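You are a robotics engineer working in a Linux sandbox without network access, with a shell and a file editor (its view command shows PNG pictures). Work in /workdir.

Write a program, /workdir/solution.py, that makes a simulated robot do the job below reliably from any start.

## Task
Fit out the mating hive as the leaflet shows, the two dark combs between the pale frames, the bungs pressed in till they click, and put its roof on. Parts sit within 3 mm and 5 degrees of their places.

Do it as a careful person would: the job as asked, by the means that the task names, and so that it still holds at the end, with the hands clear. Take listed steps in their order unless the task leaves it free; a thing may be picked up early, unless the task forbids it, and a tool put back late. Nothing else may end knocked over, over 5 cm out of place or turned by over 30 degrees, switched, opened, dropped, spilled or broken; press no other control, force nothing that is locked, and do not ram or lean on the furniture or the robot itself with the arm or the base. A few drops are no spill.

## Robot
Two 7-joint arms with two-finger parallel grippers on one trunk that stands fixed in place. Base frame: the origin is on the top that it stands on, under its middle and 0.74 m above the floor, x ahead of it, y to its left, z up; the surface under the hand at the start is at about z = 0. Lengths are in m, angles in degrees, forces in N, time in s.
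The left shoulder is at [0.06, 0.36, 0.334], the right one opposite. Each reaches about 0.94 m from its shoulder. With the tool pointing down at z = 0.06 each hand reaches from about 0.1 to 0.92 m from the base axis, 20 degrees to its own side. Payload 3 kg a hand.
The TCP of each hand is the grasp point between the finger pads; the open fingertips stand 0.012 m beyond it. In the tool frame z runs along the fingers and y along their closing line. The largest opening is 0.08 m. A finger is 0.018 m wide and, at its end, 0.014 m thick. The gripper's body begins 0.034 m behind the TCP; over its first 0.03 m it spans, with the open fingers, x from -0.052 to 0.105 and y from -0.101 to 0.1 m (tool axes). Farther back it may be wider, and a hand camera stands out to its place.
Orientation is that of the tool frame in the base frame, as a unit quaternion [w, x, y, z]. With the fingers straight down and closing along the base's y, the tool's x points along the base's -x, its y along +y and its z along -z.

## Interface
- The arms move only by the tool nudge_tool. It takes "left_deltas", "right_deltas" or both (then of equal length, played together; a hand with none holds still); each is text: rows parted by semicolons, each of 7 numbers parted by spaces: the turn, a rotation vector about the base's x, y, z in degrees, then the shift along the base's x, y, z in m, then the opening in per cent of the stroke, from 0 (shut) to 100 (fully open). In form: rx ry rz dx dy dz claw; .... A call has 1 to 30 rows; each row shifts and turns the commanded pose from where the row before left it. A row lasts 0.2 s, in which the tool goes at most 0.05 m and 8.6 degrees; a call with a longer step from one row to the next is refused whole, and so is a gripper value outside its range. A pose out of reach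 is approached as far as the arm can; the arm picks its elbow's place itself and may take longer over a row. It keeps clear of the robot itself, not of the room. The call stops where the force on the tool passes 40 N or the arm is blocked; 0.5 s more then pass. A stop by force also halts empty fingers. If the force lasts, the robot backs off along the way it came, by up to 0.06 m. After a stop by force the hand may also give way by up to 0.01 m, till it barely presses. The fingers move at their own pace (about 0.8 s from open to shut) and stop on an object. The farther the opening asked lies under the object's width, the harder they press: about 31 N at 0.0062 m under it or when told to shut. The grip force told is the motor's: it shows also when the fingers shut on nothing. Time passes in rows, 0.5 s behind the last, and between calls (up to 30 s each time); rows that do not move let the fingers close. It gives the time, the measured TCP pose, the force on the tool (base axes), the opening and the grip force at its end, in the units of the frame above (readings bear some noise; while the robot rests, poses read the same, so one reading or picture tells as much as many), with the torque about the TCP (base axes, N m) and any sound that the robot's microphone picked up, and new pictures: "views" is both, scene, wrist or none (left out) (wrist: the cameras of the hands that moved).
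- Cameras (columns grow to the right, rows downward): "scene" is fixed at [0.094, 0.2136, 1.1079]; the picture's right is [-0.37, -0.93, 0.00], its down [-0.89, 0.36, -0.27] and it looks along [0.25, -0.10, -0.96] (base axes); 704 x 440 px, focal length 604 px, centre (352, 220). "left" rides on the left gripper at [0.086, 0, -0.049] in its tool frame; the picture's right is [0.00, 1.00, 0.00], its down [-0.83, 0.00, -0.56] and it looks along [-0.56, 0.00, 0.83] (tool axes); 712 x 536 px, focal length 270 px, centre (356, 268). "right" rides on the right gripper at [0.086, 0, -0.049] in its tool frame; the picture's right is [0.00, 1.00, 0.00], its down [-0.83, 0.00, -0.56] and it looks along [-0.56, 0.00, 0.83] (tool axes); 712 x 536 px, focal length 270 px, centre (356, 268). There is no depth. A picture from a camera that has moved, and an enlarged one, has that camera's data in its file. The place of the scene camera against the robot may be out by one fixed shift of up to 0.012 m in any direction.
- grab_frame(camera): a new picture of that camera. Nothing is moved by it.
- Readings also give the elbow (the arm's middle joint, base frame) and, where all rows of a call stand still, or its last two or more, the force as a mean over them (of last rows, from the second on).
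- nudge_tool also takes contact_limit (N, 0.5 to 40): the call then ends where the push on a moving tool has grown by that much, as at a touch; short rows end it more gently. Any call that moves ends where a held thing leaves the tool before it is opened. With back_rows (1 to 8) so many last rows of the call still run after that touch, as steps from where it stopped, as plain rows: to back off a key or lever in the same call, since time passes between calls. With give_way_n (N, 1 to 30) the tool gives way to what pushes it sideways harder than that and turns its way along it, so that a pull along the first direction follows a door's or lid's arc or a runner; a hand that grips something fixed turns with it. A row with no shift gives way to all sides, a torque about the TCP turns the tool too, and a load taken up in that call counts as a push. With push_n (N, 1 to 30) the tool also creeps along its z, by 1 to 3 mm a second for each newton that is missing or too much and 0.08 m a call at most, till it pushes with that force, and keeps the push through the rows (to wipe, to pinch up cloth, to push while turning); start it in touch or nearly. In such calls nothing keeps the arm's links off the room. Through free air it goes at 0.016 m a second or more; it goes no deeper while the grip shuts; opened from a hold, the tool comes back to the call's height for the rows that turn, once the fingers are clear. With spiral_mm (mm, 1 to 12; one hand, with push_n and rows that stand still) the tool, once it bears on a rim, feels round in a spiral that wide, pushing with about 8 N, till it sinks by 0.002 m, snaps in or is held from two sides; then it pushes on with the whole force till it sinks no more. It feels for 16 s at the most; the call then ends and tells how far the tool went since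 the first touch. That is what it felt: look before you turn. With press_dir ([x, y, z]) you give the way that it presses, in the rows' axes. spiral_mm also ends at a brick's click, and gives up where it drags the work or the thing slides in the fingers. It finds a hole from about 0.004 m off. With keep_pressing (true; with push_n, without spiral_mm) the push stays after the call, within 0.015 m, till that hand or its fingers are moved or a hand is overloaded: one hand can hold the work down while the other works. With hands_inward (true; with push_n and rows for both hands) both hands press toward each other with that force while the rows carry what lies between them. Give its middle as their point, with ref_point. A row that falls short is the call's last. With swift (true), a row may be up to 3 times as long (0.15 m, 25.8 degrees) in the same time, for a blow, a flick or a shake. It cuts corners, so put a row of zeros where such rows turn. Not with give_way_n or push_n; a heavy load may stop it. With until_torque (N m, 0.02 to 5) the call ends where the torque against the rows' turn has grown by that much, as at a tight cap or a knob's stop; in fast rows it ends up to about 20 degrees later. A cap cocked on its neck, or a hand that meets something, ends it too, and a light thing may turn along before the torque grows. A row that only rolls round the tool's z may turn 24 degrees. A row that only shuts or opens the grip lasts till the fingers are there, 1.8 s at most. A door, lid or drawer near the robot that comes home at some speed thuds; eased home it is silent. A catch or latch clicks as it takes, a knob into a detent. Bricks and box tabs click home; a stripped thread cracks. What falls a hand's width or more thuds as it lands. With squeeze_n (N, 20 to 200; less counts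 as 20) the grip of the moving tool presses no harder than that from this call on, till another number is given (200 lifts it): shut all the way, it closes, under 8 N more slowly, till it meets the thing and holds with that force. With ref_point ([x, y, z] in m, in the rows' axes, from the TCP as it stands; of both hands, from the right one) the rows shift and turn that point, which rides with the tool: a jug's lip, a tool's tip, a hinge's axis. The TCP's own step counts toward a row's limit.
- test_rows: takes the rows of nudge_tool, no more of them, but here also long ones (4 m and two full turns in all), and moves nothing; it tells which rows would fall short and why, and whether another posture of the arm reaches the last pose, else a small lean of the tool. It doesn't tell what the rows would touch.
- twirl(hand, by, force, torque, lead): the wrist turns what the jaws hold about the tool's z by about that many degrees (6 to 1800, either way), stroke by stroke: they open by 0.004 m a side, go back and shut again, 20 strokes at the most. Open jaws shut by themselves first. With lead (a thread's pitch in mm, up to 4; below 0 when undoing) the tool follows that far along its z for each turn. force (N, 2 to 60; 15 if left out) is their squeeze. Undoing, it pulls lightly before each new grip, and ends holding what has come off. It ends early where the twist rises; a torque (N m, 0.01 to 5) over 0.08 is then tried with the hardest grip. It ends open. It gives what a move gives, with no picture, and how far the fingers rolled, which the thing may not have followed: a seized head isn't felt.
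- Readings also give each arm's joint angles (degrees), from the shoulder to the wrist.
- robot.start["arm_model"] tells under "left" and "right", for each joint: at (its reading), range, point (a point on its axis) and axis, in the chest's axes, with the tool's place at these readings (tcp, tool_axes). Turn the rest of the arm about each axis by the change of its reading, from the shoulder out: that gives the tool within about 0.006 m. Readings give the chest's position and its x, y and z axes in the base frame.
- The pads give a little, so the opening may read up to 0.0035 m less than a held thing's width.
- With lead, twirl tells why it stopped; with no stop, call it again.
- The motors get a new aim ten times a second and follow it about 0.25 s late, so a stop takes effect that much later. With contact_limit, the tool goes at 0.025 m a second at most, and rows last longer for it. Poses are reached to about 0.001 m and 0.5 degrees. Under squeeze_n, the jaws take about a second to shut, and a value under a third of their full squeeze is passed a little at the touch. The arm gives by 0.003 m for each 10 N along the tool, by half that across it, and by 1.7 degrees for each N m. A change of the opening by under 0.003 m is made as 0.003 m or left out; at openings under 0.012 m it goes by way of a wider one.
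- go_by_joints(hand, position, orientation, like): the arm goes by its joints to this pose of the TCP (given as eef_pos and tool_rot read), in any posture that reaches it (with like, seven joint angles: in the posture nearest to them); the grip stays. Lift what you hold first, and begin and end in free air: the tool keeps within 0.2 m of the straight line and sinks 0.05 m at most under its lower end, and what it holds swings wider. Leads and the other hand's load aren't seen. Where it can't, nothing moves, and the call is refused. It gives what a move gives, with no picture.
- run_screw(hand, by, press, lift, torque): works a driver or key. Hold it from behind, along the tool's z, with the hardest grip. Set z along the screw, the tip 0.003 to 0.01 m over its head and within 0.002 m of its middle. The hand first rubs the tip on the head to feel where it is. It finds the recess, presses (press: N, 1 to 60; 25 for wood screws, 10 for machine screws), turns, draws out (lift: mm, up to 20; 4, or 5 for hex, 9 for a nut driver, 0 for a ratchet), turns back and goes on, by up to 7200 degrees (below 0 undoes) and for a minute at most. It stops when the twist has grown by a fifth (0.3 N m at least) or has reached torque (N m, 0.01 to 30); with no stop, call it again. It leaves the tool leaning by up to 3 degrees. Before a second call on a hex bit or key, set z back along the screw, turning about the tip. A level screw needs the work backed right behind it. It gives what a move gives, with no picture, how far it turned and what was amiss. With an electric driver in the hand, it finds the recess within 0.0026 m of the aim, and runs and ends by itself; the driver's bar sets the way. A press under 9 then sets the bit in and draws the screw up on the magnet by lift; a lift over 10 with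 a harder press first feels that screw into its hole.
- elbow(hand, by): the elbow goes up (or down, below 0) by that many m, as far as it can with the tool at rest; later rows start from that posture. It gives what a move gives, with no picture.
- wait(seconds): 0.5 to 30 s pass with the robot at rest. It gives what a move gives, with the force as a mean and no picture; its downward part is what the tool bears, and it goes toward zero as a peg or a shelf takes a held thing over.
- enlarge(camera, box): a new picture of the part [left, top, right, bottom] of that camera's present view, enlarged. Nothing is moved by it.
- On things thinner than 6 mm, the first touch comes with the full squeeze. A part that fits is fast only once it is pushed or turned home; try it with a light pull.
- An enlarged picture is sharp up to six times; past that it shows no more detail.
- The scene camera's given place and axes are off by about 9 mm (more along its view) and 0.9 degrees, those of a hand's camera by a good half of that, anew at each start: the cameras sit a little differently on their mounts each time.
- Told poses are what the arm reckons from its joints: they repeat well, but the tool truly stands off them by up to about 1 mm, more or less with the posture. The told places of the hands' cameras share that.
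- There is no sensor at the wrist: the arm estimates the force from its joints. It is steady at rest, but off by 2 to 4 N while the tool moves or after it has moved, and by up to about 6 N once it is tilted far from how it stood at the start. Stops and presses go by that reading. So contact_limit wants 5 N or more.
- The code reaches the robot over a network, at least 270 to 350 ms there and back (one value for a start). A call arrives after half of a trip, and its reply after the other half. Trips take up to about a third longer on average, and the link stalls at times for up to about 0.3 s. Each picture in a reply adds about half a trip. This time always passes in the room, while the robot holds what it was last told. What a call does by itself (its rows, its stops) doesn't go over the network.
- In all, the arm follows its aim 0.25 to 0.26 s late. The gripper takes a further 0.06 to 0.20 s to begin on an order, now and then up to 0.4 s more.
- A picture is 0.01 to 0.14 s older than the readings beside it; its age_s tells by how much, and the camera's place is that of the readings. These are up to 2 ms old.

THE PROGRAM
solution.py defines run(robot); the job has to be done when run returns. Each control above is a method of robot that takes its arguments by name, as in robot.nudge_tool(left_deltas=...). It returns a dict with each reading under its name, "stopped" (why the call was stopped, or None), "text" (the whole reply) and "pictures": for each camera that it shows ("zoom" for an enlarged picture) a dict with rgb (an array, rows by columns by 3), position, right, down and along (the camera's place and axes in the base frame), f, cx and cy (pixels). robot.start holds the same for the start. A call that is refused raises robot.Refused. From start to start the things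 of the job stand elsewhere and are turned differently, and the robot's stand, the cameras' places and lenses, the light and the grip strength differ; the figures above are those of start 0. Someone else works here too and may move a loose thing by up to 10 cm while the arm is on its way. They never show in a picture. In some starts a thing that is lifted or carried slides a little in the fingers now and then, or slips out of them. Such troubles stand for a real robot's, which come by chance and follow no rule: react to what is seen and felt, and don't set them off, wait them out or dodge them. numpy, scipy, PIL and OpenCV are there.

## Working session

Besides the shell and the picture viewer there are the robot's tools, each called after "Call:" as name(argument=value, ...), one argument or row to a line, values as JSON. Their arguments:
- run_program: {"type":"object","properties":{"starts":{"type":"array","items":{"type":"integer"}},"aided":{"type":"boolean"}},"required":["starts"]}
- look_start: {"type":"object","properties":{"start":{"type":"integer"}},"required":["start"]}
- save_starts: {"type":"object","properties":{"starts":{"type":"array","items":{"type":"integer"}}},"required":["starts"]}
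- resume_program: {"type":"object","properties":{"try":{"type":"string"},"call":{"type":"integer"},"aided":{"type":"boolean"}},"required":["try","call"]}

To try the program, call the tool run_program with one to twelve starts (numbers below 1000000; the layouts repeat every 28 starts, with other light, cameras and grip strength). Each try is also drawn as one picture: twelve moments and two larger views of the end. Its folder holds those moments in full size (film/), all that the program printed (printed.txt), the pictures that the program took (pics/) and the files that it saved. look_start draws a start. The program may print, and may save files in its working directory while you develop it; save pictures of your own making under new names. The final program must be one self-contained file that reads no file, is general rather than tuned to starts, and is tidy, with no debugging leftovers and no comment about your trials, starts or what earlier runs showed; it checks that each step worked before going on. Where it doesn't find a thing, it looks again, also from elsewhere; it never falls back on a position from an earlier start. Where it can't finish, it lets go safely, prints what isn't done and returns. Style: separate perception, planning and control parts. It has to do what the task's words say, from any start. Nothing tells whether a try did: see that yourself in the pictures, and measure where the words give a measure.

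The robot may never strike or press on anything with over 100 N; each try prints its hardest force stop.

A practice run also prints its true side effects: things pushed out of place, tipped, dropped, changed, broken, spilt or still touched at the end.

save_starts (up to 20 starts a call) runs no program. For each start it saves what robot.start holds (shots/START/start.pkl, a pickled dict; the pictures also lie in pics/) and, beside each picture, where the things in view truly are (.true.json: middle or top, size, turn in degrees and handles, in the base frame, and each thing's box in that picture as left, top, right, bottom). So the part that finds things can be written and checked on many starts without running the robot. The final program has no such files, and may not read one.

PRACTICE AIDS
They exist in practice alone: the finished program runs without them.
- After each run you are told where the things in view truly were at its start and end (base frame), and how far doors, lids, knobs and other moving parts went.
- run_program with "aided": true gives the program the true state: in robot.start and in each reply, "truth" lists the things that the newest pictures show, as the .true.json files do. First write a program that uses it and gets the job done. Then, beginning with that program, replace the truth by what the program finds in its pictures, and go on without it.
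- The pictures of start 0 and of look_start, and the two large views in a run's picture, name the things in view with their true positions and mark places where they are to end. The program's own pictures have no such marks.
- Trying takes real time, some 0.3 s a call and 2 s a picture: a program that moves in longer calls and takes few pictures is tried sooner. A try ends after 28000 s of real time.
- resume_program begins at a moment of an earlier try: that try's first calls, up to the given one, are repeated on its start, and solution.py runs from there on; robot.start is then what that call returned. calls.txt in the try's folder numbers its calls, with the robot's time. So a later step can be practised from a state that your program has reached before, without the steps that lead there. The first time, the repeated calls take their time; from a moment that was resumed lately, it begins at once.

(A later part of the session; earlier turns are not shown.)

View /tmp/m.jpg

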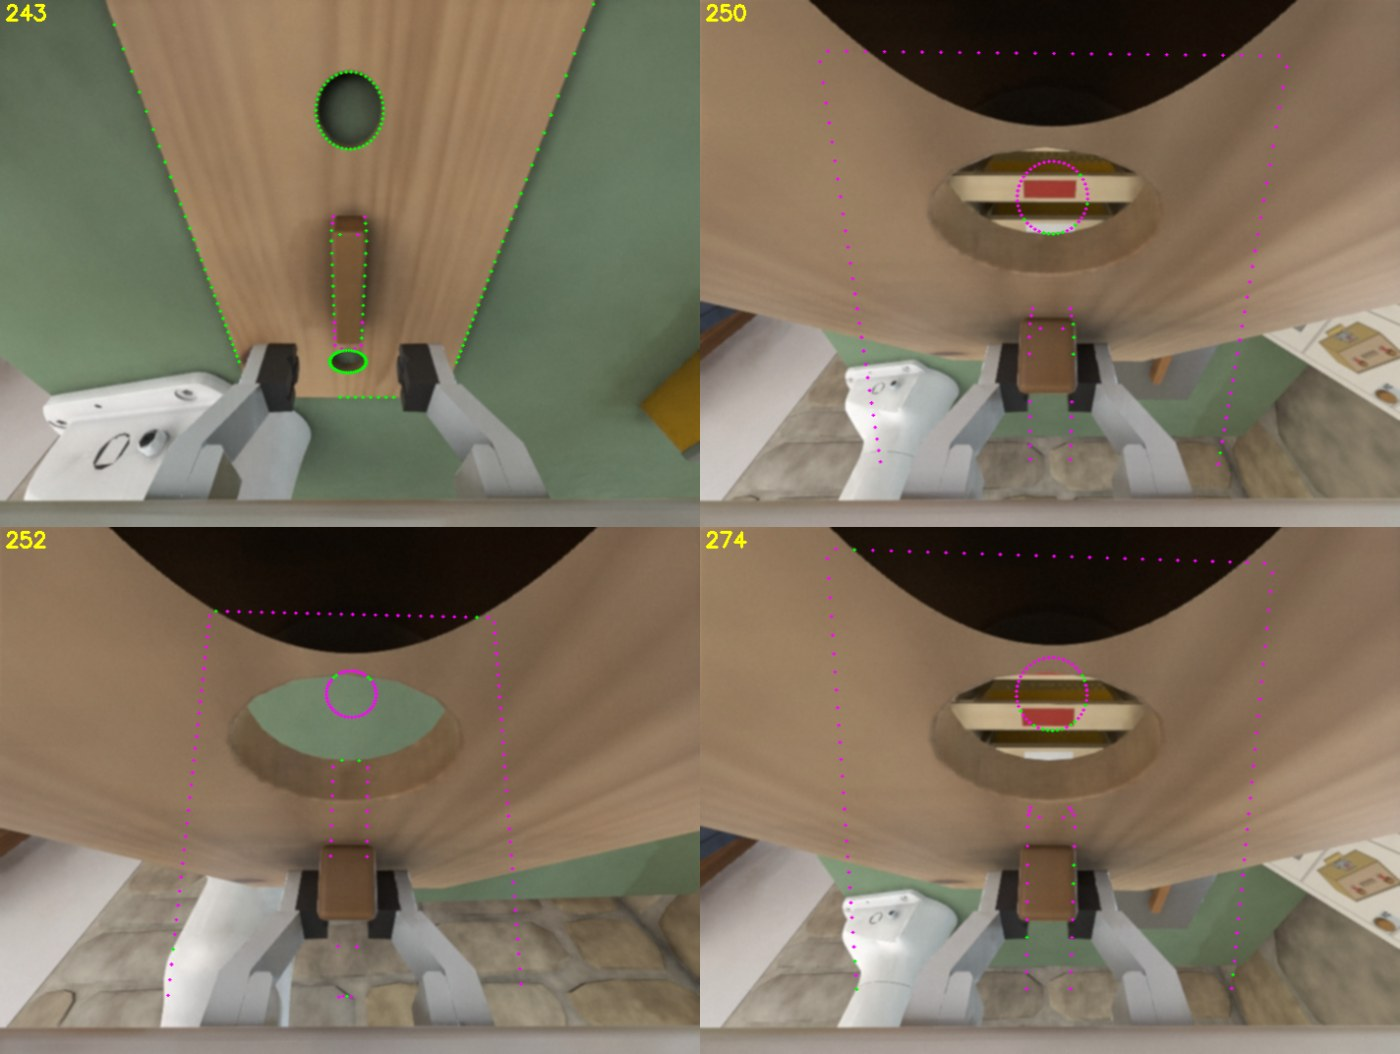

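```bash
cd /workdir; ls; wc -l src/*.py
```

```text
__pycache__
dev
pics
runs
shots
solution.py
src
src_026
src_028
src_031
src_033
start0
   218 src/a_geometry.py
   497 src/b_things.py
   309 src/c_vision.py
   312 src/d_detect.py
   110 src/e_arm.py
   728 src/f_planner.py
   181 src/g_control.py
   451 src/h_job.py
  2806 total
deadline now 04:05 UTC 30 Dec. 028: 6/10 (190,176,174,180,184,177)
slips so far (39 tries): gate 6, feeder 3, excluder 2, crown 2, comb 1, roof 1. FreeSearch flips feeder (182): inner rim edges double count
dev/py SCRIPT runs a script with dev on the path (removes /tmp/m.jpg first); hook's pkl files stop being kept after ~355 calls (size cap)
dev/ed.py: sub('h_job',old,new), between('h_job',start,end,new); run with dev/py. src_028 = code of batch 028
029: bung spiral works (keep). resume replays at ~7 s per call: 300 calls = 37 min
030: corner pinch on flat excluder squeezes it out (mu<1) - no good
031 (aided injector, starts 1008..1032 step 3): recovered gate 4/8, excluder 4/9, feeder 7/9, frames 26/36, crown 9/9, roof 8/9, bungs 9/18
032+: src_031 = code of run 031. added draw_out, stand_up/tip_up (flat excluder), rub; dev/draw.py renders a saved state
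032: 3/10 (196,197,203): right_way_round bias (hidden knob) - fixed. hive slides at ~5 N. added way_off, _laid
```

```bash
cd /workdir; cat src/a_geometry.py src/b_things.py
```

```text
"""Fit out the mating hive in the leaflet's order.

The file has five parts: geometry, the things of the job, perception, planning and control.
Poses are 4 x 4 matrices in the base frame; lengths are in m and angles in degrees.
"""
import heapq
import itertools
from contextlib import contextmanager, suppress
from dataclasses import dataclass, field, replace
from functools import cached_property, lru_cache

import cv2
import numpy as np
from scipy.optimize import least_squares
from scipy.spatial import KDTree
from scipy.spatial.transform import Rotation

MM = 0.001
HANDS = ("left", "right")
X, Y, Z = np.eye(3)


class Trouble(Exception):
    """A step did not work as planned."""


class OutOfReach(Trouble):
    """An arm can't get where it was to go."""


class Slip(Trouble):
    """A thing has slipped out of a hand."""


class DeadEnd(Trouble):
    """There is no way on from the scene as it has been seen."""


# =====================================================================================
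# Geometry
# =====================================================================================

def shift(x=0.0, y=0.0, z=0.0):
    pose = np.eye(4)
    pose[:3, 3] = x, y, z
    return pose


def turn(axis, degrees):
    pose = np.eye(4)
    pose[:3, :3] = Rotation.from_euler(axis, degrees, degrees=True).as_matrix()
    return pose


def about(axis, angles):
    """Rotation matrices about y or z for an array of angles in rad."""
    cos, sin, matrices = np.cos(angles), np.sin(angles), np.zeros(np.shape(angles) + (3, 3))
    i, j, k = (2, 0, 1) if axis == "y" else (0, 1, 2)
    matrices[..., i, i], matrices[..., j, j], matrices[..., k, k] = cos, cos, 1
    matrices[..., j, i], matrices[..., i, j] = sin, -sin
    return matrices


def from_twist(twist):
    """The pose of a shift (m) and a rotation vector (rad)."""
    pose = shift(*twist[:3])
    pose[:3, :3] = Rotation.from_rotvec(twist[3:]).as_matrix()
    return pose


def from_axes(y, z):
    """The turn that has these y and z axes."""
    pose = np.eye(4)
    pose[:3, :3] = np.stack([np.cross(y, z), y, z], axis=1)
    return pose


def inverse(pose):
    result = np.eye(4)
    result[:3, :3] = pose[:3, :3].T
    result[:3, 3] = -pose[:3, :3].T @ pose[:3, 3]
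    return result


def apply(pose, points):
    return np.asarray(points, float) @ pose[:3, :3].T + pose[:3, 3]


def unit(vectors):
    return vectors / np.maximum(np.linalg.norm(vectors, axis=-1, keepdims=True), 1e-12)


def rotation_between(start, end):
    """The rotation vector (degrees, base axes) that turns one pose into another."""
    return Rotation.from_matrix(end[:3, :3] @ start[:3, :3].T).as_rotvec(degrees=True)


def gap(start, end):
    """Distance and angle between two poses."""
    return np.linalg.norm(end[:3, 3] - start[:3, 3]), np.linalg.norm(rotation_between(start, end))


def close(one, two, distance, degrees):
    return bool(np.all(np.array(gap(one, two)) < (distance, degrees)))


def blend(start, end, share):
    pose = from_twist(np.r_[0, 0, 0, np.radians(rotation_between(start, end)) * share]) @ start
    pose[:3, 3] = start[:3, 3] + share * (end[:3, 3] - start[:3, 3])
    return pose


def line(start, end, step=0.02, angle=10.0):
    """Poses along the straight way, the start left out."""
    distance, degrees = gap(start, end)
    count = max(1, int(np.ceil(max(distance / step, degrees / angle))))
    return [blend(start, end, i / count) for i in range(1, count + 1)]


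def raised(pose, height):
    return shift(z=height) @ pose


def shift_between(start, end):
    return shift(*(end - start)[:3, 3])


def heading(vector):
    return np.degrees(np.arctan2(vector[1], vector[0]))


def wrap(degrees):
    return (degrees + 180.0) % 360.0 - 180.0


class Boxes:
    """A set of oriented boxes."""

    def __init__(self, centres, axes, halves):
        self.centres, self.axes, self.halves = centres, axes, halves

    @classmethod
    def of(cls, spans):
        """From rows of x0, x1, y0, y1, z0, z1 in mm."""
        spans = np.sort(np.array(spans, float).reshape(-1, 3, 2), axis=2) * MM
        return cls(spans.mean(2), np.tile(np.eye(3), (len(spans), 1, 1)), np.ptp(spans, axis=2) / 2)

    @classmethod
    def join(cls, sets):
        sets = [cls.of([])] + list(sets)
        return cls(*(np.concatenate([getattr(s, name) for s in sets]) for name in ("centres", "axes", "halves")))

    def at(self, pose):
        return Boxes(apply(pose, self.centres), pose[:3, :3] @ self.axes, self.halves)

    def along(self, poses):
        """A copy at each of several poses."""
        poses = np.asarray(poses)
        centres = self.centres @ poses[:, :3, :3].transpose(0, 2, 1) + poses[:, None, :3, 3]
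        axes = poses[:, None, :3, :3] @ self.axes
        return Boxes(centres.reshape(-1, 3), axes.reshape(-1, 3, 3), np.tile(self.halves, (len(poses), 1)))

    def corners(self):
        signs = np.array(list(itertools.product((-1, 1), repeat=3)))
        offsets = np.einsum("bij,bsj->bsi", self.axes, self.halves[:, None] * signs)
        return (self.centres[:, None] + offsets).reshape(-1, 3)

    def local(self, points):
        return ((points - self.centres[:, None]) @ self.axes).transpose(1, 0, 2)

    def distance(self, points):
        """Signed distance from each point to the nearest box."""
        excess = np.abs(self.local(points)) - self.halves
        distances = np.linalg.norm(np.maximum(excess, 0), axis=2) + np.minimum(excess.max(2), 0)
        return distances.min(1, initial=np.inf)

    def hide(self, eye, points):
        """Which points lie behind a box as seen from the eye."""
        origin = self.local(eye[None])
        ray = self.local(points) - origin
        ray[np.abs(ray) < 1e-9] = 1e-9
        one, two = (-self.halves - origin) / ray, (self.halves - origin) / ray
        enter, leave = np.minimum(one, two).max(2), np.maximum(one, two).min(2)
        return ((enter < leave) & (enter > 0) & (enter < 1)).any(1)

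    def cast(self, eye, rays):
        """How far unit rays go from the eye before they meet a box, and that box's index or -1."""
        ranges, indices = np.full(len(rays), np.inf), np.full(len(rays), -1)
        for index, (centre, axes, half) in enumerate(zip(self.centres, self.axes, self.halves)):
            toward = centre - eye
            spare = toward @ toward - half @ half
            near = np.nonzero(rays @ toward > (np.sqrt(spare) if spare > 0 else -np.inf))[0]
            one, two = ((toward @ axes + sign * half) / (rays[near] @ axes + 1e-12) for sign in (-1, 1))
            enter, leave = np.minimum(one, two).max(1), np.maximum(one, two).min(1)
            first = (enter < leave) & (enter > 0) & (enter < ranges[near])
            ranges[near[first]], indices[near[first]] = enter[first], index
        return ranges, indices

    def grown(self, margin):
        return Boxes(self.centres, self.axes, self.halves + margin)

    def clearance(self, other, enough=0.03):
        """The gap to another set by separating axes; negative where they overlap."""
        offsets = other.centres[None] - self.centres[:, None]
        reach = [np.einsum("bij,bj->bi", np.abs(s.axes), s.halves) for s in (self, other)]
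        mine, theirs = np.nonzero((np.abs(offsets) - reach[0][:, None] - reach[1][None]).max(2) < enough)
        if not len(mine):
            return enough
        a, b = self.axes[mine].transpose(0, 2, 1), other.axes[theirs].transpose(0, 2, 1)
        crossed = np.cross(a[:, :, None], b[:, None]).reshape(-1, 9, 3)
        crossed = np.where(np.linalg.norm(crossed, axis=2, keepdims=True) < 1e-6, a[:, :1], crossed)
        axes = unit(np.concatenate([a, b, crossed], axis=1))
        apart = np.abs(axes @ offsets[mine, theirs][..., None])
        apart -= np.abs(axes @ self.axes[mine]) @ self.halves[mine][..., None]
        apart -= np.abs(axes @ other.axes[theirs]) @ other.halves[theirs][..., None]
        return min(enough, apart.max(axis=(1, 2)).min())


# =====================================================================================
# The things of the job
# =====================================================================================
# Every shape is drawn in mm as it stands in the finished hive: origin under its middle,
# x toward the hive's back, y along the hive, z up.

def both_sides(material, *span, axis):
    mirrored = list(span)
    mirrored[2 * axis:2 * axis + 2] = -span[2 * axis + 1], -span[2 * axis]
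    return [(material, *span), (material, *mirrored)]


def walls(material, x, y, thickness, bottom, top):
    return (both_sides(material, x - thickness, x, -y, y, bottom, top, axis=0)
            + both_sides(material, thickness - x, x - thickness, y - thickness, y, bottom, top, axis=1))


def spread(low, high, step):
    count = max(1, int(round((high - low) / step)))
    return low + (np.arange(count) + 0.5) * (high - low) / count


def columns(rows):
    return [np.array(column) for column in zip(*rows)]


@dataclass
class Resting:
    """One way in which a shape lies on the table, with coloured points that then show and one at its middle."""
    pose: np.ndarray
    points: np.ndarray
    normals: np.ndarray
    materials: np.ndarray
    mark: np.ndarray
    mark_material: str


@dataclass
class Skin:
    """Points spread evenly over a shape's faces, and which of them show from each of some directions."""
    points: np.ndarray
    normals: np.ndarray
    materials: np.ndarray
    exposure: np.ndarray

    def exposed(self, directions):
        return self.exposure[tuple(np.rint(3 * directions + 3).astype(int).T)]


class Shape:
    """Boxes with materials, and the points on their edges and faces that a camera can check."""

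    def __init__(self, blocks, labels=(), step=5, symmetry=2):
        self.boxes = self.screens = self.bulk = Boxes.of([block[1:] for block in blocks])
        self.step, self.material, self.symmetry = step * MM, blocks[0][0], symmetry
        main = Boxes.of([block[1:] for block in blocks if block[0] == self.material]).corners()
        self.extent = main.min(0), main.max(0)
        self.paint = Boxes.of([block[1:] for block in [*blocks, *labels]]), [block[0] for block in [*blocks, *labels]]
        self.edges, self.faces = [], []
        for index, block in enumerate(blocks):
            self._add_block(block[0], self.boxes.centres[index], self.boxes.halves[index])
        for material, *span in labels:
            self._add_label(material, Boxes.of([span]))
        self.middle = np.mean(self.extent, axis=0)

    def _free(self, points):
        return self.boxes.distance(points) > 0

    def _add_block(self, material, centre, half):
        axes = np.eye(3)
        for k in range(3):
            i, j = (k + 1) % 3, (k + 2) % 3
            for a, b in itertools.product((-1, 1), repeat=2):
                one, two = a * axes[i], b * axes[j]
                points = centre + (one + two) * half + np.outer(spread(-half[k], half[k], self.step), axes[k])
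                convex = np.all([self._free(points + 1e-4 * d) for d in (one + two, one - two, two - one)], axis=0)
                self.edges += [(p, axes[k], one, two, material, True) for p in points[convex]]
            grid = np.array([u * axes[i] + v * axes[j] for u in spread(-half[i], half[i], 2 * self.step)
                             for v in spread(-half[j], half[j], 2 * self.step)])
            for normal in (axes[k], -axes[k]):
                points = centre + normal * half + grid
                self.faces += [(p, normal, material, 4 * half[i] * half[j] / len(grid))
                               for p in points[self._free(points + 1e-4 * normal)]]

    def _add_label(self, material, label):
        centre, half, axes = label.centres[0], label.halves[0], np.eye(3)
        self.faces = [(p, n, material if label.distance(p[None])[0] < 1e-4 else m, a) for p, n, m, a in self.faces]
        for k in (0, 1):
            for side in (axes[1 - k], -axes[1 - k]):
                for along in spread(-half[k], half[k], self.step):
                    rim = unit(axes[2] + 0.01 * side)
                    self.edges.append((centre + side * half + along * axes[k], axes[k], axes[2], rim, material, True))

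    def add_ring(self, material, y, z, radius, slopes, crease=True):
        """A round edge between two faces whose normals rise by so many degrees from the outward direction."""
        for spin in about("z", spread(0, 2 * np.pi, 0.14)):
            normals = [spin @ turn("y", -slope)[:3, 0] for slope in slopes]
            self.edges.append(((radius * spin[:, 0] + [0, y, z]) * MM, spin[:, 1], *normals, material, crease))

    def add_cylinder(self, material, radius, bottom, top):
        angles = np.linspace(0, 2 * np.pi, 25)
        radials = np.stack([np.cos(angles), np.sin(angles), 0 * angles], axis=1)
        for one, two in zip(radials, radials[1:]):
            radial, arc = unit(one + two), radius * angles[1]
            for z in spread(bottom, top, 2.5):
                self.edges.append(((radial * radius + Z * z) * MM, Z, one, two, material, False))
                self.faces.append(((radial * radius + Z * z) * MM, radial, material, 2.5 * arc * MM ** 2))
            self.faces += [((radial * radius * share + Z * z) * MM, normal, material, radius * arc / 4 * MM ** 2)
                           for share in (0.5, 0.87) for z, normal in ((top, Z), (bottom, -Z))]

    def _surround(self):
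        """Points just outside the outline, each with the normals of the two faces that meet there."""
        half, axes, rows = np.ptp(self.extent, axis=0) / 2, np.eye(3), []
        for k, a, b in itertools.product(range(3), (-1, 1), (-1, 1)):
            one, two = a * axes[(k + 1) % 3], b * axes[(k + 2) % 3]
            rows += [(self.middle + (one + two) * (half + max(4 * MM, 0.06 * half.max())) + along * axes[k], one, two)
                     for along in spread(-half[k], half[k], half.max() / 2)]
        return columns(rows)

    def _resting(self, pose, sides, focus):
        points, normals, materials, _ = columns(self.faces)
        up = pose[2, :3]
        top = (normals @ up > 0.5) & ~self.screens.hide(self.middle + 100 * up, points + MM * normals)
        outer = (np.abs(normals @ up) < 0.5) & (((points - self.middle) * normals).sum(1) > 0)
        groups = [top & (materials == material) for material in sorted(set(materials[top]))]
        groups += [outer & (materials == self.material)] * sides
        random = np.random.default_rng(0)
        chosen = np.concatenate([random.choice(np.nonzero(group)[0], 24 if self.material in materials[group] else 10)
                                 for group in groups])
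        mark = np.argmin(np.linalg.norm(np.cross(points - self.middle - np.array(focus) * MM, up), axis=1) + ~top)
        return Resting(pose, points[chosen], normals[chosen], materials[chosen], points[mark], materials[mark])

    def finish(self, rests=(np.eye(4),), sides=False, focus=(0, 0, 0)):
        """Rests are the ways in which it can lie; with sides, its walls show better than its top."""
< truncated lines 353-400 >
... 70.5, axis=1)
    blocks += both_sides("metal", -90, -87, 23, 38, 12, 70.5, axis=1)
    return Shape(blocks, step=6, symmetry=1).finish(sides=True)


def frame_shape(label, wax):
    blocks = [("pale", -75, 75, -10, 10, 90, 100), ("liner", -55, 55, -7, 7, 0, 7), (wax, -55, 55, -3, 3, 7, 90)]
    blocks += both_sides("liner", 55, 61.5, -7, 7, 0, 90, axis=0)
    return Shape(blocks, [(label, -20, 20, -7, 7, 100, 100.1)], step=4).finish(IN_RACK)


def crown_shape():
    shape = Shape([("pine", -75, 75, -120, 120, 0, 6), ("cork", -7, 7, -35, 35, 6, 26)], step=6)
    for y in HOLES:
        shape.add_ring("pine", y, 6, 12.5, (90, 180))
        shape.faces = [face for face in shape.faces if np.hypot(face[0][0], face[0][1] - y * MM) > 14 * MM]
    return shape.finish()


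def bung_shape():
    """Of its rounded head only the outline shows as an edge."""
    shape = Shape([("cork", -17, 17, -17, 17, 7, 23), ("cork", -11, 11, -11, 11, 0, 7)], symmetry=12)
    shape.edges, shape.faces = [], []
    slabs = Boxes.of([(-16.2, 16.2, -4.3, 4.3, 7.2, 22), (-10.4, 10.4, -2.8, 2.8, 0, 8)])
    shape.screens = slabs.along([turn("z", angle) for angle in range(0, 180, 30)])
    shape.bulk = Boxes.of([(-15, 15, -15, 15, 7, 23)])
    shape.add_cylinder("cork", 17, 7, 22.5)
    shape.add_cylinder("cork", 11, 0, 7)
    shape.add_ring("cork", 0, 0, 11, (-90, 0))
    for z, radius, slopes in ((6.9, 17, (-50, 0)), (21.8, 17, (0, 45)), (23, 15.8, (45, 90))):
        shape.add_ring("cork", 0, z, radius, slopes, crease=False)
    return shape.finish()


def roof_shape():
    blocks = [("metal", -90, 90, -135, 135, 42, 44), ("cork", -8, 8, -45, 45, 44, 64)]
    return Shape(blocks + walls("yellow", 90, 135, 6, 0, 42), step=7).finish()


def rack_shape():
    blocks = [("brown", -60, 60, -125, 125, 0, 8)]
    for y, half in ((-100, 3.5), (-60, 4), (-20, 8), (20, 8), (60, 8), (100, 8)):
        blocks += [("brown", -60, 60, y + side * half, y + side * (half + 7), 8, 28) for side in (-1, 1)]
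    return Shape(blocks, step=10, symmetry=1).finish(focus=(0, -110, 0))


def leaflet_shape():
    """A card that leans back from its foot line; only its margins are plain paper."""
    shape = Shape([("paper", -3, 0, -210, 210, 0, 315)], step=12, symmetry=1)
    shape.faces = [face for face in shape.faces if abs(face[0][1]) > 0.19 or face[0][2] < 0.02]
    return shape.finish([turn("y", 33)])


def gate_shape():
    """It lies tilted on its knob, or flat with the knob up."""
    rests = [shift(z=1.9 * MM) @ turn("y", -75.9), shift(z=2 * MM) @ turn("y", 90)]
    blocks = [("metal", -2, 2, -30, 30, 0, 100), ("red", -21.7, -2, -9, 9, 79.7, 98.5)]
    return Shape(blocks, step=3, symmetry=1).finish(rests)


def feeder_shape():
    blocks = walls("white", 66.5, 31.5, 3, 0, 105)
    blocks += [("white", -63.5, 63.5, -28.5, 28.5, 0, 3), ("white", -6, 6, -28.5, 28.5, 85, 105)]
    shape = Shape(blocks, step=4)
    shape.bulk = Boxes.of([(-66.5, 66.5, -31.5, 31.5, 0, 105)])
    return shape.finish(sides=True)


HIVE = hive_shape()
GATE = gate_shape()
EXCLUDER = Shape([("blue", -75, 75, -3, 3, 0, 112)], step=4).finish(IN_RACK, sides=True)
FEEDER = feeder_shape()
COMB = frame_shape("red", "comb")
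FOUNDATION = frame_shape("white", "wax")
CROWN = crown_shape()
BUNG = bung_shape()
ROOF = roof_shape()
RACK = rack_shape()
LEAFLET = leaflet_shape()


PALM = Boxes.of([(-23, 23, -103, 103, -60, -34), (-33, 33, -105, 105, -125, -60), (-54, 0, -20, 20, -85, -40),
                 (72, 114, -16, 16, -80, -36), (30, 90, -8, 8, -100, -60), (-47, 47, -47, 47, -200, -100)])


@lru_cache(64)
def finger_boxes(opening):
    inner = opening / MM / 2
    blocks = (both_sides("", -9, 9, inner, inner + 14, -5, 12, axis=1)
              + both_sides("", -10, 10, inner + 6, inner + 20, -14, -5, axis=1)
              + both_sides("", -11, 11, inner + 6, inner + 27, -34, -14, axis=1))
    return Boxes.of([block[1:] for block in blocks])


@lru_cache(64)
def hand_boxes(opening):
    """Fingers, body, camera and wrist in the tool frame."""
    return Boxes.join([finger_boxes(opening), PALM])


@dataclass(eq=False)
class Hold:
    """A place to pinch a thing, in its own frame and in mm."""
    point: tuple
    axis: np.ndarray  # the closing line
    width: float
    depth: float  # how far the fingertips reach below the point
    spare: float  # opening beyond the width on the way in
    cost: float = 0.0
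    fits: bool = False  # whether the thing can be put in its seat by this hold
    tilts: tuple = (0, 15, -15, 30, -30, 38, 45)
    flips: tuple = (1, -1)


@dataclass(eq=False)
class Thing:
    name: str
    shape: Shape
    holds: list = ()
    seat: np.ndarray = None  # its place in the hive's frame
    stops: tuple = ()  # heights over the seat (mm) just before it enters something narrow
    lays: list = ()  # the ways in which it can be set on the bare table
    pads: list = ()  # points (mm) over which the fingertips can press to slide it on the table
    finger_floor: float = 0.0  # the height in the hive (mm) under which there is no room for the fingers beside it
    slack: float = 4.3  # how far (mm) over its seat a touch counts as having arrived
    standoff: float = 0.0  # how far (mm) it keeps off the hive's front wall down to its first stop
    pose: np.ndarray = None  # None while it is in a hand or isn't found
    lost_at: np.ndarray = None  # the point where it was when it went missing
    clicked: bool = False

    @property
    def boxes(self):
        return self.shape.boxes.at(self.pose)

    @property
    def middle(self):
        return apply(self.pose, self.shape.middle)

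    @property
    def upright(self):
        return self.pose is not None and self.pose[2, 2] > 0.95

    @property
    def may_sink(self):
        """Whether it can fall to the bottom of the hive, where no hand can get at it."""
        return self.shape in (GATE, EXCLUDER, FEEDER, COMB, FOUNDATION)

    def lose(self):
        """Note that it isn't seen where it was. The hive keeps its place until it is seen elsewhere."""
        if self.pose is not None:
            self.lost_at, self.pose = self.middle, self.pose if self.shape is HIVE else None

    @contextmanager
    def imagined_at(self, pose):
        present, self.pose = self.pose, pose
        try:
            yield
        finally:
            self.pose = present


def seat_at(x, y, z):
    return shift(x * MM, y * MM, z * MM)


def gate():
    holds = [Hold((-14, 0, 89), Y, 18, 7.5, 22, fits=True, tilts=(0, -5, -10, -15), flips=(1,))]
    holds += [Hold((0, 0, z), Y, 60, 12, spare, abs(z - 50) / 30 + (20 - spare) / 8)
              for z in (50, 35, 65, 20) for spare in (20, 10)]
    holds += [Hold((0, y, z), X, 4, 5, 16, 1) for y, z in ((-20, 30), (20, 30), (0, 10))]
    return Thing("gate", GATE, holds, seat_at(-84.2, 0, 12), (66,), [rest.pose for rest in GATE.rests],
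                 [(0, 0, z) for z in (50, 70, 30)], standoff=7)


def excluder():
    holds = [Hold((x, 0, 102), Y, 6, depth, 14, (10 - depth) / 8 + abs(x) / 20, True)
             for x in (0, -45, 45) for depth in (10, 6)]
    holds += [Hold((x, 0, z), Y, 6, 6, 14, 1) for x, z in itertools.product((-65, 0, 65), (10, 56, 102))]
    pads = [(x, 0, z) for x, z in itertools.product((0, -40, 40), (56, 30, 82))]
    return Thing("excluder", EXCLUDER, holds, seat_at(0, GROOVE, 12), (131,), pads=pads)


def feeder():
    holds = [Hold((0, 0, 100), X, 12, depth, 20, (15 - depth) / 8, True) for depth in (15, 11)]
    holds += [Hold((x, 0, 100), Y, 63, depth, 16, 1 + abs(x) / 30 + (17 - depth) / 5)
              for x in (0, -30, 30) for depth in (17, 6)]
    holds += [Hold((x, 0, z), Y, 63, 10, 16, 3) for x, z in ((-58, 85), (58, 85), (-58, 20), (58, 20), (0, 8))]
    holds += [Hold((x, y, 100), axis, 3, 10, 16, 3)
              for x, y, axis in ((-65, 0, X), (65, 0, X), (-20, -30, Y), (-20, 30, Y), (20, -30, Y), (20, 30, Y))]
    return Thing("feeder", FEEDER, holds, seat_at(0, -79, 12), (131,), [np.eye(4)], [(0, 0, 52), (0, 0, 90)])


def frame(name, shape, notch):
    holds = [Hold((x, 0, 95), Y, 20, depth, spare, cost + abs(x) / 20, True)
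             for x in (0, -35, 35) for depth, spare, cost in ((7, 6, 0), (2, 4, 3))]
    holds += [Hold((x, 0, 95), Z, 10, 8, 14) for x in (-73.5, 73.5)]
    holds += [Hold((x, y, 95), Z, 10, 2.7, 14, 2) for x in (-40, 0, 40) for y in (-7, 7)]
    holds += [Hold((x, 0, z), Y, 14, 5, 10, 1) for x, z in ((-58, 45), (58, 45), (-58, 10), (58, 10), (0, 4))]
    lays = [shift(z=10 * MM) @ turn("x", angle) for angle in (90, -90)]
    pads = [(0, 0, 95), (-58, 0, 45), (58, 0, 45), (0, 0, 4)]
    return Thing(name, shape, holds, seat_at(0, notch, 24), (123, 28), lays, pads, 126 if shape is FOUNDATION else 0)


def crown_board():
    pads = [(0, 0, 16)] + [(x, y, 3) for x in (-45, 45) for y in (0, -85, 85)]
    return Thing("crown board", CROWN, [Hold((0, 0, 16), X, 14, 7, 24, fits=True)], seat_at(0, 0, 125), (22,),
                 [np.eye(4)], pads)


def bung(name, hole):
    holds = [Hold((0, 0, 15), turn("z", angle)[:3, 0], 34, 5.5, 16, fits=True) for angle in range(0, 180, 30)]
    holds += [Hold((0, 0, 11.5), Z, 23, 5, 16, 1)]
    return Thing(name, BUNG, holds, seat_at(0, hole, 124), (25,), [np.eye(4)], [(0, 0, 15)], slack=10)


def roof():
    holds = [Hold((0, 0, 54), X, 16, 7, 24, fits=True)] + [Hold((x, 0, 10), X, 6, 12, 20, 2) for x in (-87, 87)]
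    return Thing("roof", ROOF, holds, seat_at(0, 0, 121), (40,), [np.eye(4)], [(0, 0, 54)])


def job_parts():
    """The parts in the leaflet's order."""
    return [gate(), excluder(), feeder(), frame("first comb", COMB, NOTCHES[1]), frame("second comb", COMB, NOTCHES[2]),
            frame("first pale frame", FOUNDATION, NOTCHES[0]), frame("second pale frame", FOUNDATION, NOTCHES[3]),
            crown_board(), bung("first bung", HOLES[0]), bung("second bung", HOLES[1]), roof()]


class Scene:
    """Where the things are, as far as they have been seen."""

    TABLE = Boxes.of([(-400, 1400, -1400, 1400, -100, 0)])
    POST = Boxes.join([Boxes.of([(-100, 60, -55, 55, 0, 80), (-100, 90, -30, 30, 80, 130)]),
                       Boxes.of([(-25, 25, -22, 22, 0, 1000)]).at(shift(-0.005, 0, 0.12) @ turn("y", -10))])
    FEET = Boxes.of([(-100, 135, y - 60, y + 60, 0, 140) for y in (-360, 360)]
                    + [(-100, 90, y - 95, y + 95, 0, 50) for y in (-360, 360)])
    UNSEEN = Boxes.of([(150, 900, -800, 800, 0, 170), (620, 900, -800, 800, 0, 270)])
    WALLS = Boxes.of([(-900, 900, -1100, -880, 0, 1200), (500, 700, -1000, 1000, 0, 250)])

    def __init__(self):
        self.hive, self.rack, self.leaflet = Thing("hive", HIVE), Thing("rack", RACK), Thing("leaflet", LEAFLET)
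        self.parts = job_parts()
        self.gate, self.excluder, self.feeder, *frames, self.crown, first_bung, second_bung, self.roof = self.parts
        self.things = [self.hive, self.leaflet, self.roof, self.excluder, *frames, self.rack, self.crown, self.feeder,
                       first_bung, second_bung, self.gate]  # the plainest first, since they hide the others
        self.fitted = []
        self.centre = None  # where the hive stood at first, in the middle of the table

    def work_area(self):
        return (0.08, self.centre[1] - 0.68), (self.centre[0] + 0.47, self.centre[1] + 0.68)

    def set_pose(self, thing, pose):
        """Nothing reaches into the table, and the hive takes the parts in it along."""
        if pose is None:
            return thing.lose()
        pose = raised(thing.shape.right_way_up(pose), -min(thing.shape.screens.at(pose).corners()[:, 2].min(), 0))
        for part in self.fitted if thing is self.hive else ():
            part.pose = pose @ part.seat
        thing.pose = pose

    def known(self, without=()):
        return [thing for thing in self.things if thing.pose is not None and thing not in without]

    def obstacles(self, without=(), table=True):
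        walls = self.WALLS.at(shift(0.35, 0.2) if self.centre is None else shift(*self.centre))
        fixed = [self.POST, self.FEET, walls] + [self.TABLE] * table + [self.UNSEEN] * (self.leaflet.pose is None)
        return Boxes.join(fixed + [thing.boxes for thing in self.known(without)])

    def screens(self, without=()):
        """What can hide a thing from a camera."""
        return Boxes.join(thing.shape.bulk.at(thing.pose) for thing in self.known(without))

    def solids(self, without=()):
        """What nothing can reach into."""
        return Boxes.join([self.TABLE] + [thing.shape.screens.at(thing.pose) for thing in self.known(without)])

    def paint(self, without=()):
        """The boxes of the table and of the things whose colours are known, and their materials."""
        things = self.known([*without, self.leaflet])
        table = Boxes.of([(-70, self.centre[0] / MM + 500, -690, 690, -100, 0)]).at(shift(y=self.centre[1]))
        return (Boxes.join([table] + [thing.shape.paint[0].at(thing.pose) for thing in things]),
                ["table"] + [material for thing in things for material in thing.shape.paint[1]])

    def pits(self, load):
        """The spaces over the things into which a load must not fall."""
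        things = [self.hive] * load.may_sink + [self.rack, self.feeder] * (load is self.gate)
        spans = [(thing.pose, thing.shape.extent[1] / MM + 25) for thing in things if thing.upright]
        return [Boxes.of([(-x, x, -y, y, 0, 2000)]).at(pose) for pose, (x, y, _) in spans]

    def leans(self, part):
        """Whether a part touches another thing, and so may rest on it."""
        return part.boxes.clearance(Boxes.join(thing.boxes for thing in self.known([part]))) < 2.5 * MM

    def lies_flat(self, part):
        return part is self.excluder and part.boxes.corners()[:, 2].max() < 11 * MM

    def walls(self):
        """The plain upright sides of the heavy things: for each the thing, a frame at its foot and half its length."""
        for thing, quarter in itertools.product((self.hive, self.roof, self.rack), range(4)):
            if thing.upright and thing.pose[2, 3] < 4 * MM and (thing, quarter) != (self.hive, 2):
                out, half = np.roll(thing.shape.extent[1][:2], quarter)
                yield thing, shift(*thing.pose[:2, 3]) @ turn("z", heading(thing.pose[:, 0]) + 90 * quarter) @ shift(out), half

    def twins(self, part):
        """The parts of the same shape that are still to be fitted, itself among them."""
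        return [twin for twin in self.parts if twin.shape is part.shape and twin not in self.fitted]

    def count_fitted(self, part):
        part.pose = self.hive.pose @ part.seat
        self.fitted.append(part)

    def seats(self, part, hive=None):
        """The poses, all alike by its symmetry, in which a part sits in the hive."""
        seat = (self.hive.pose if hive is None else hive) @ part.seat
        return [seat @ turn("z", angle) for angle in range(0, 360, 360 // part.shape.symmetry)]
```

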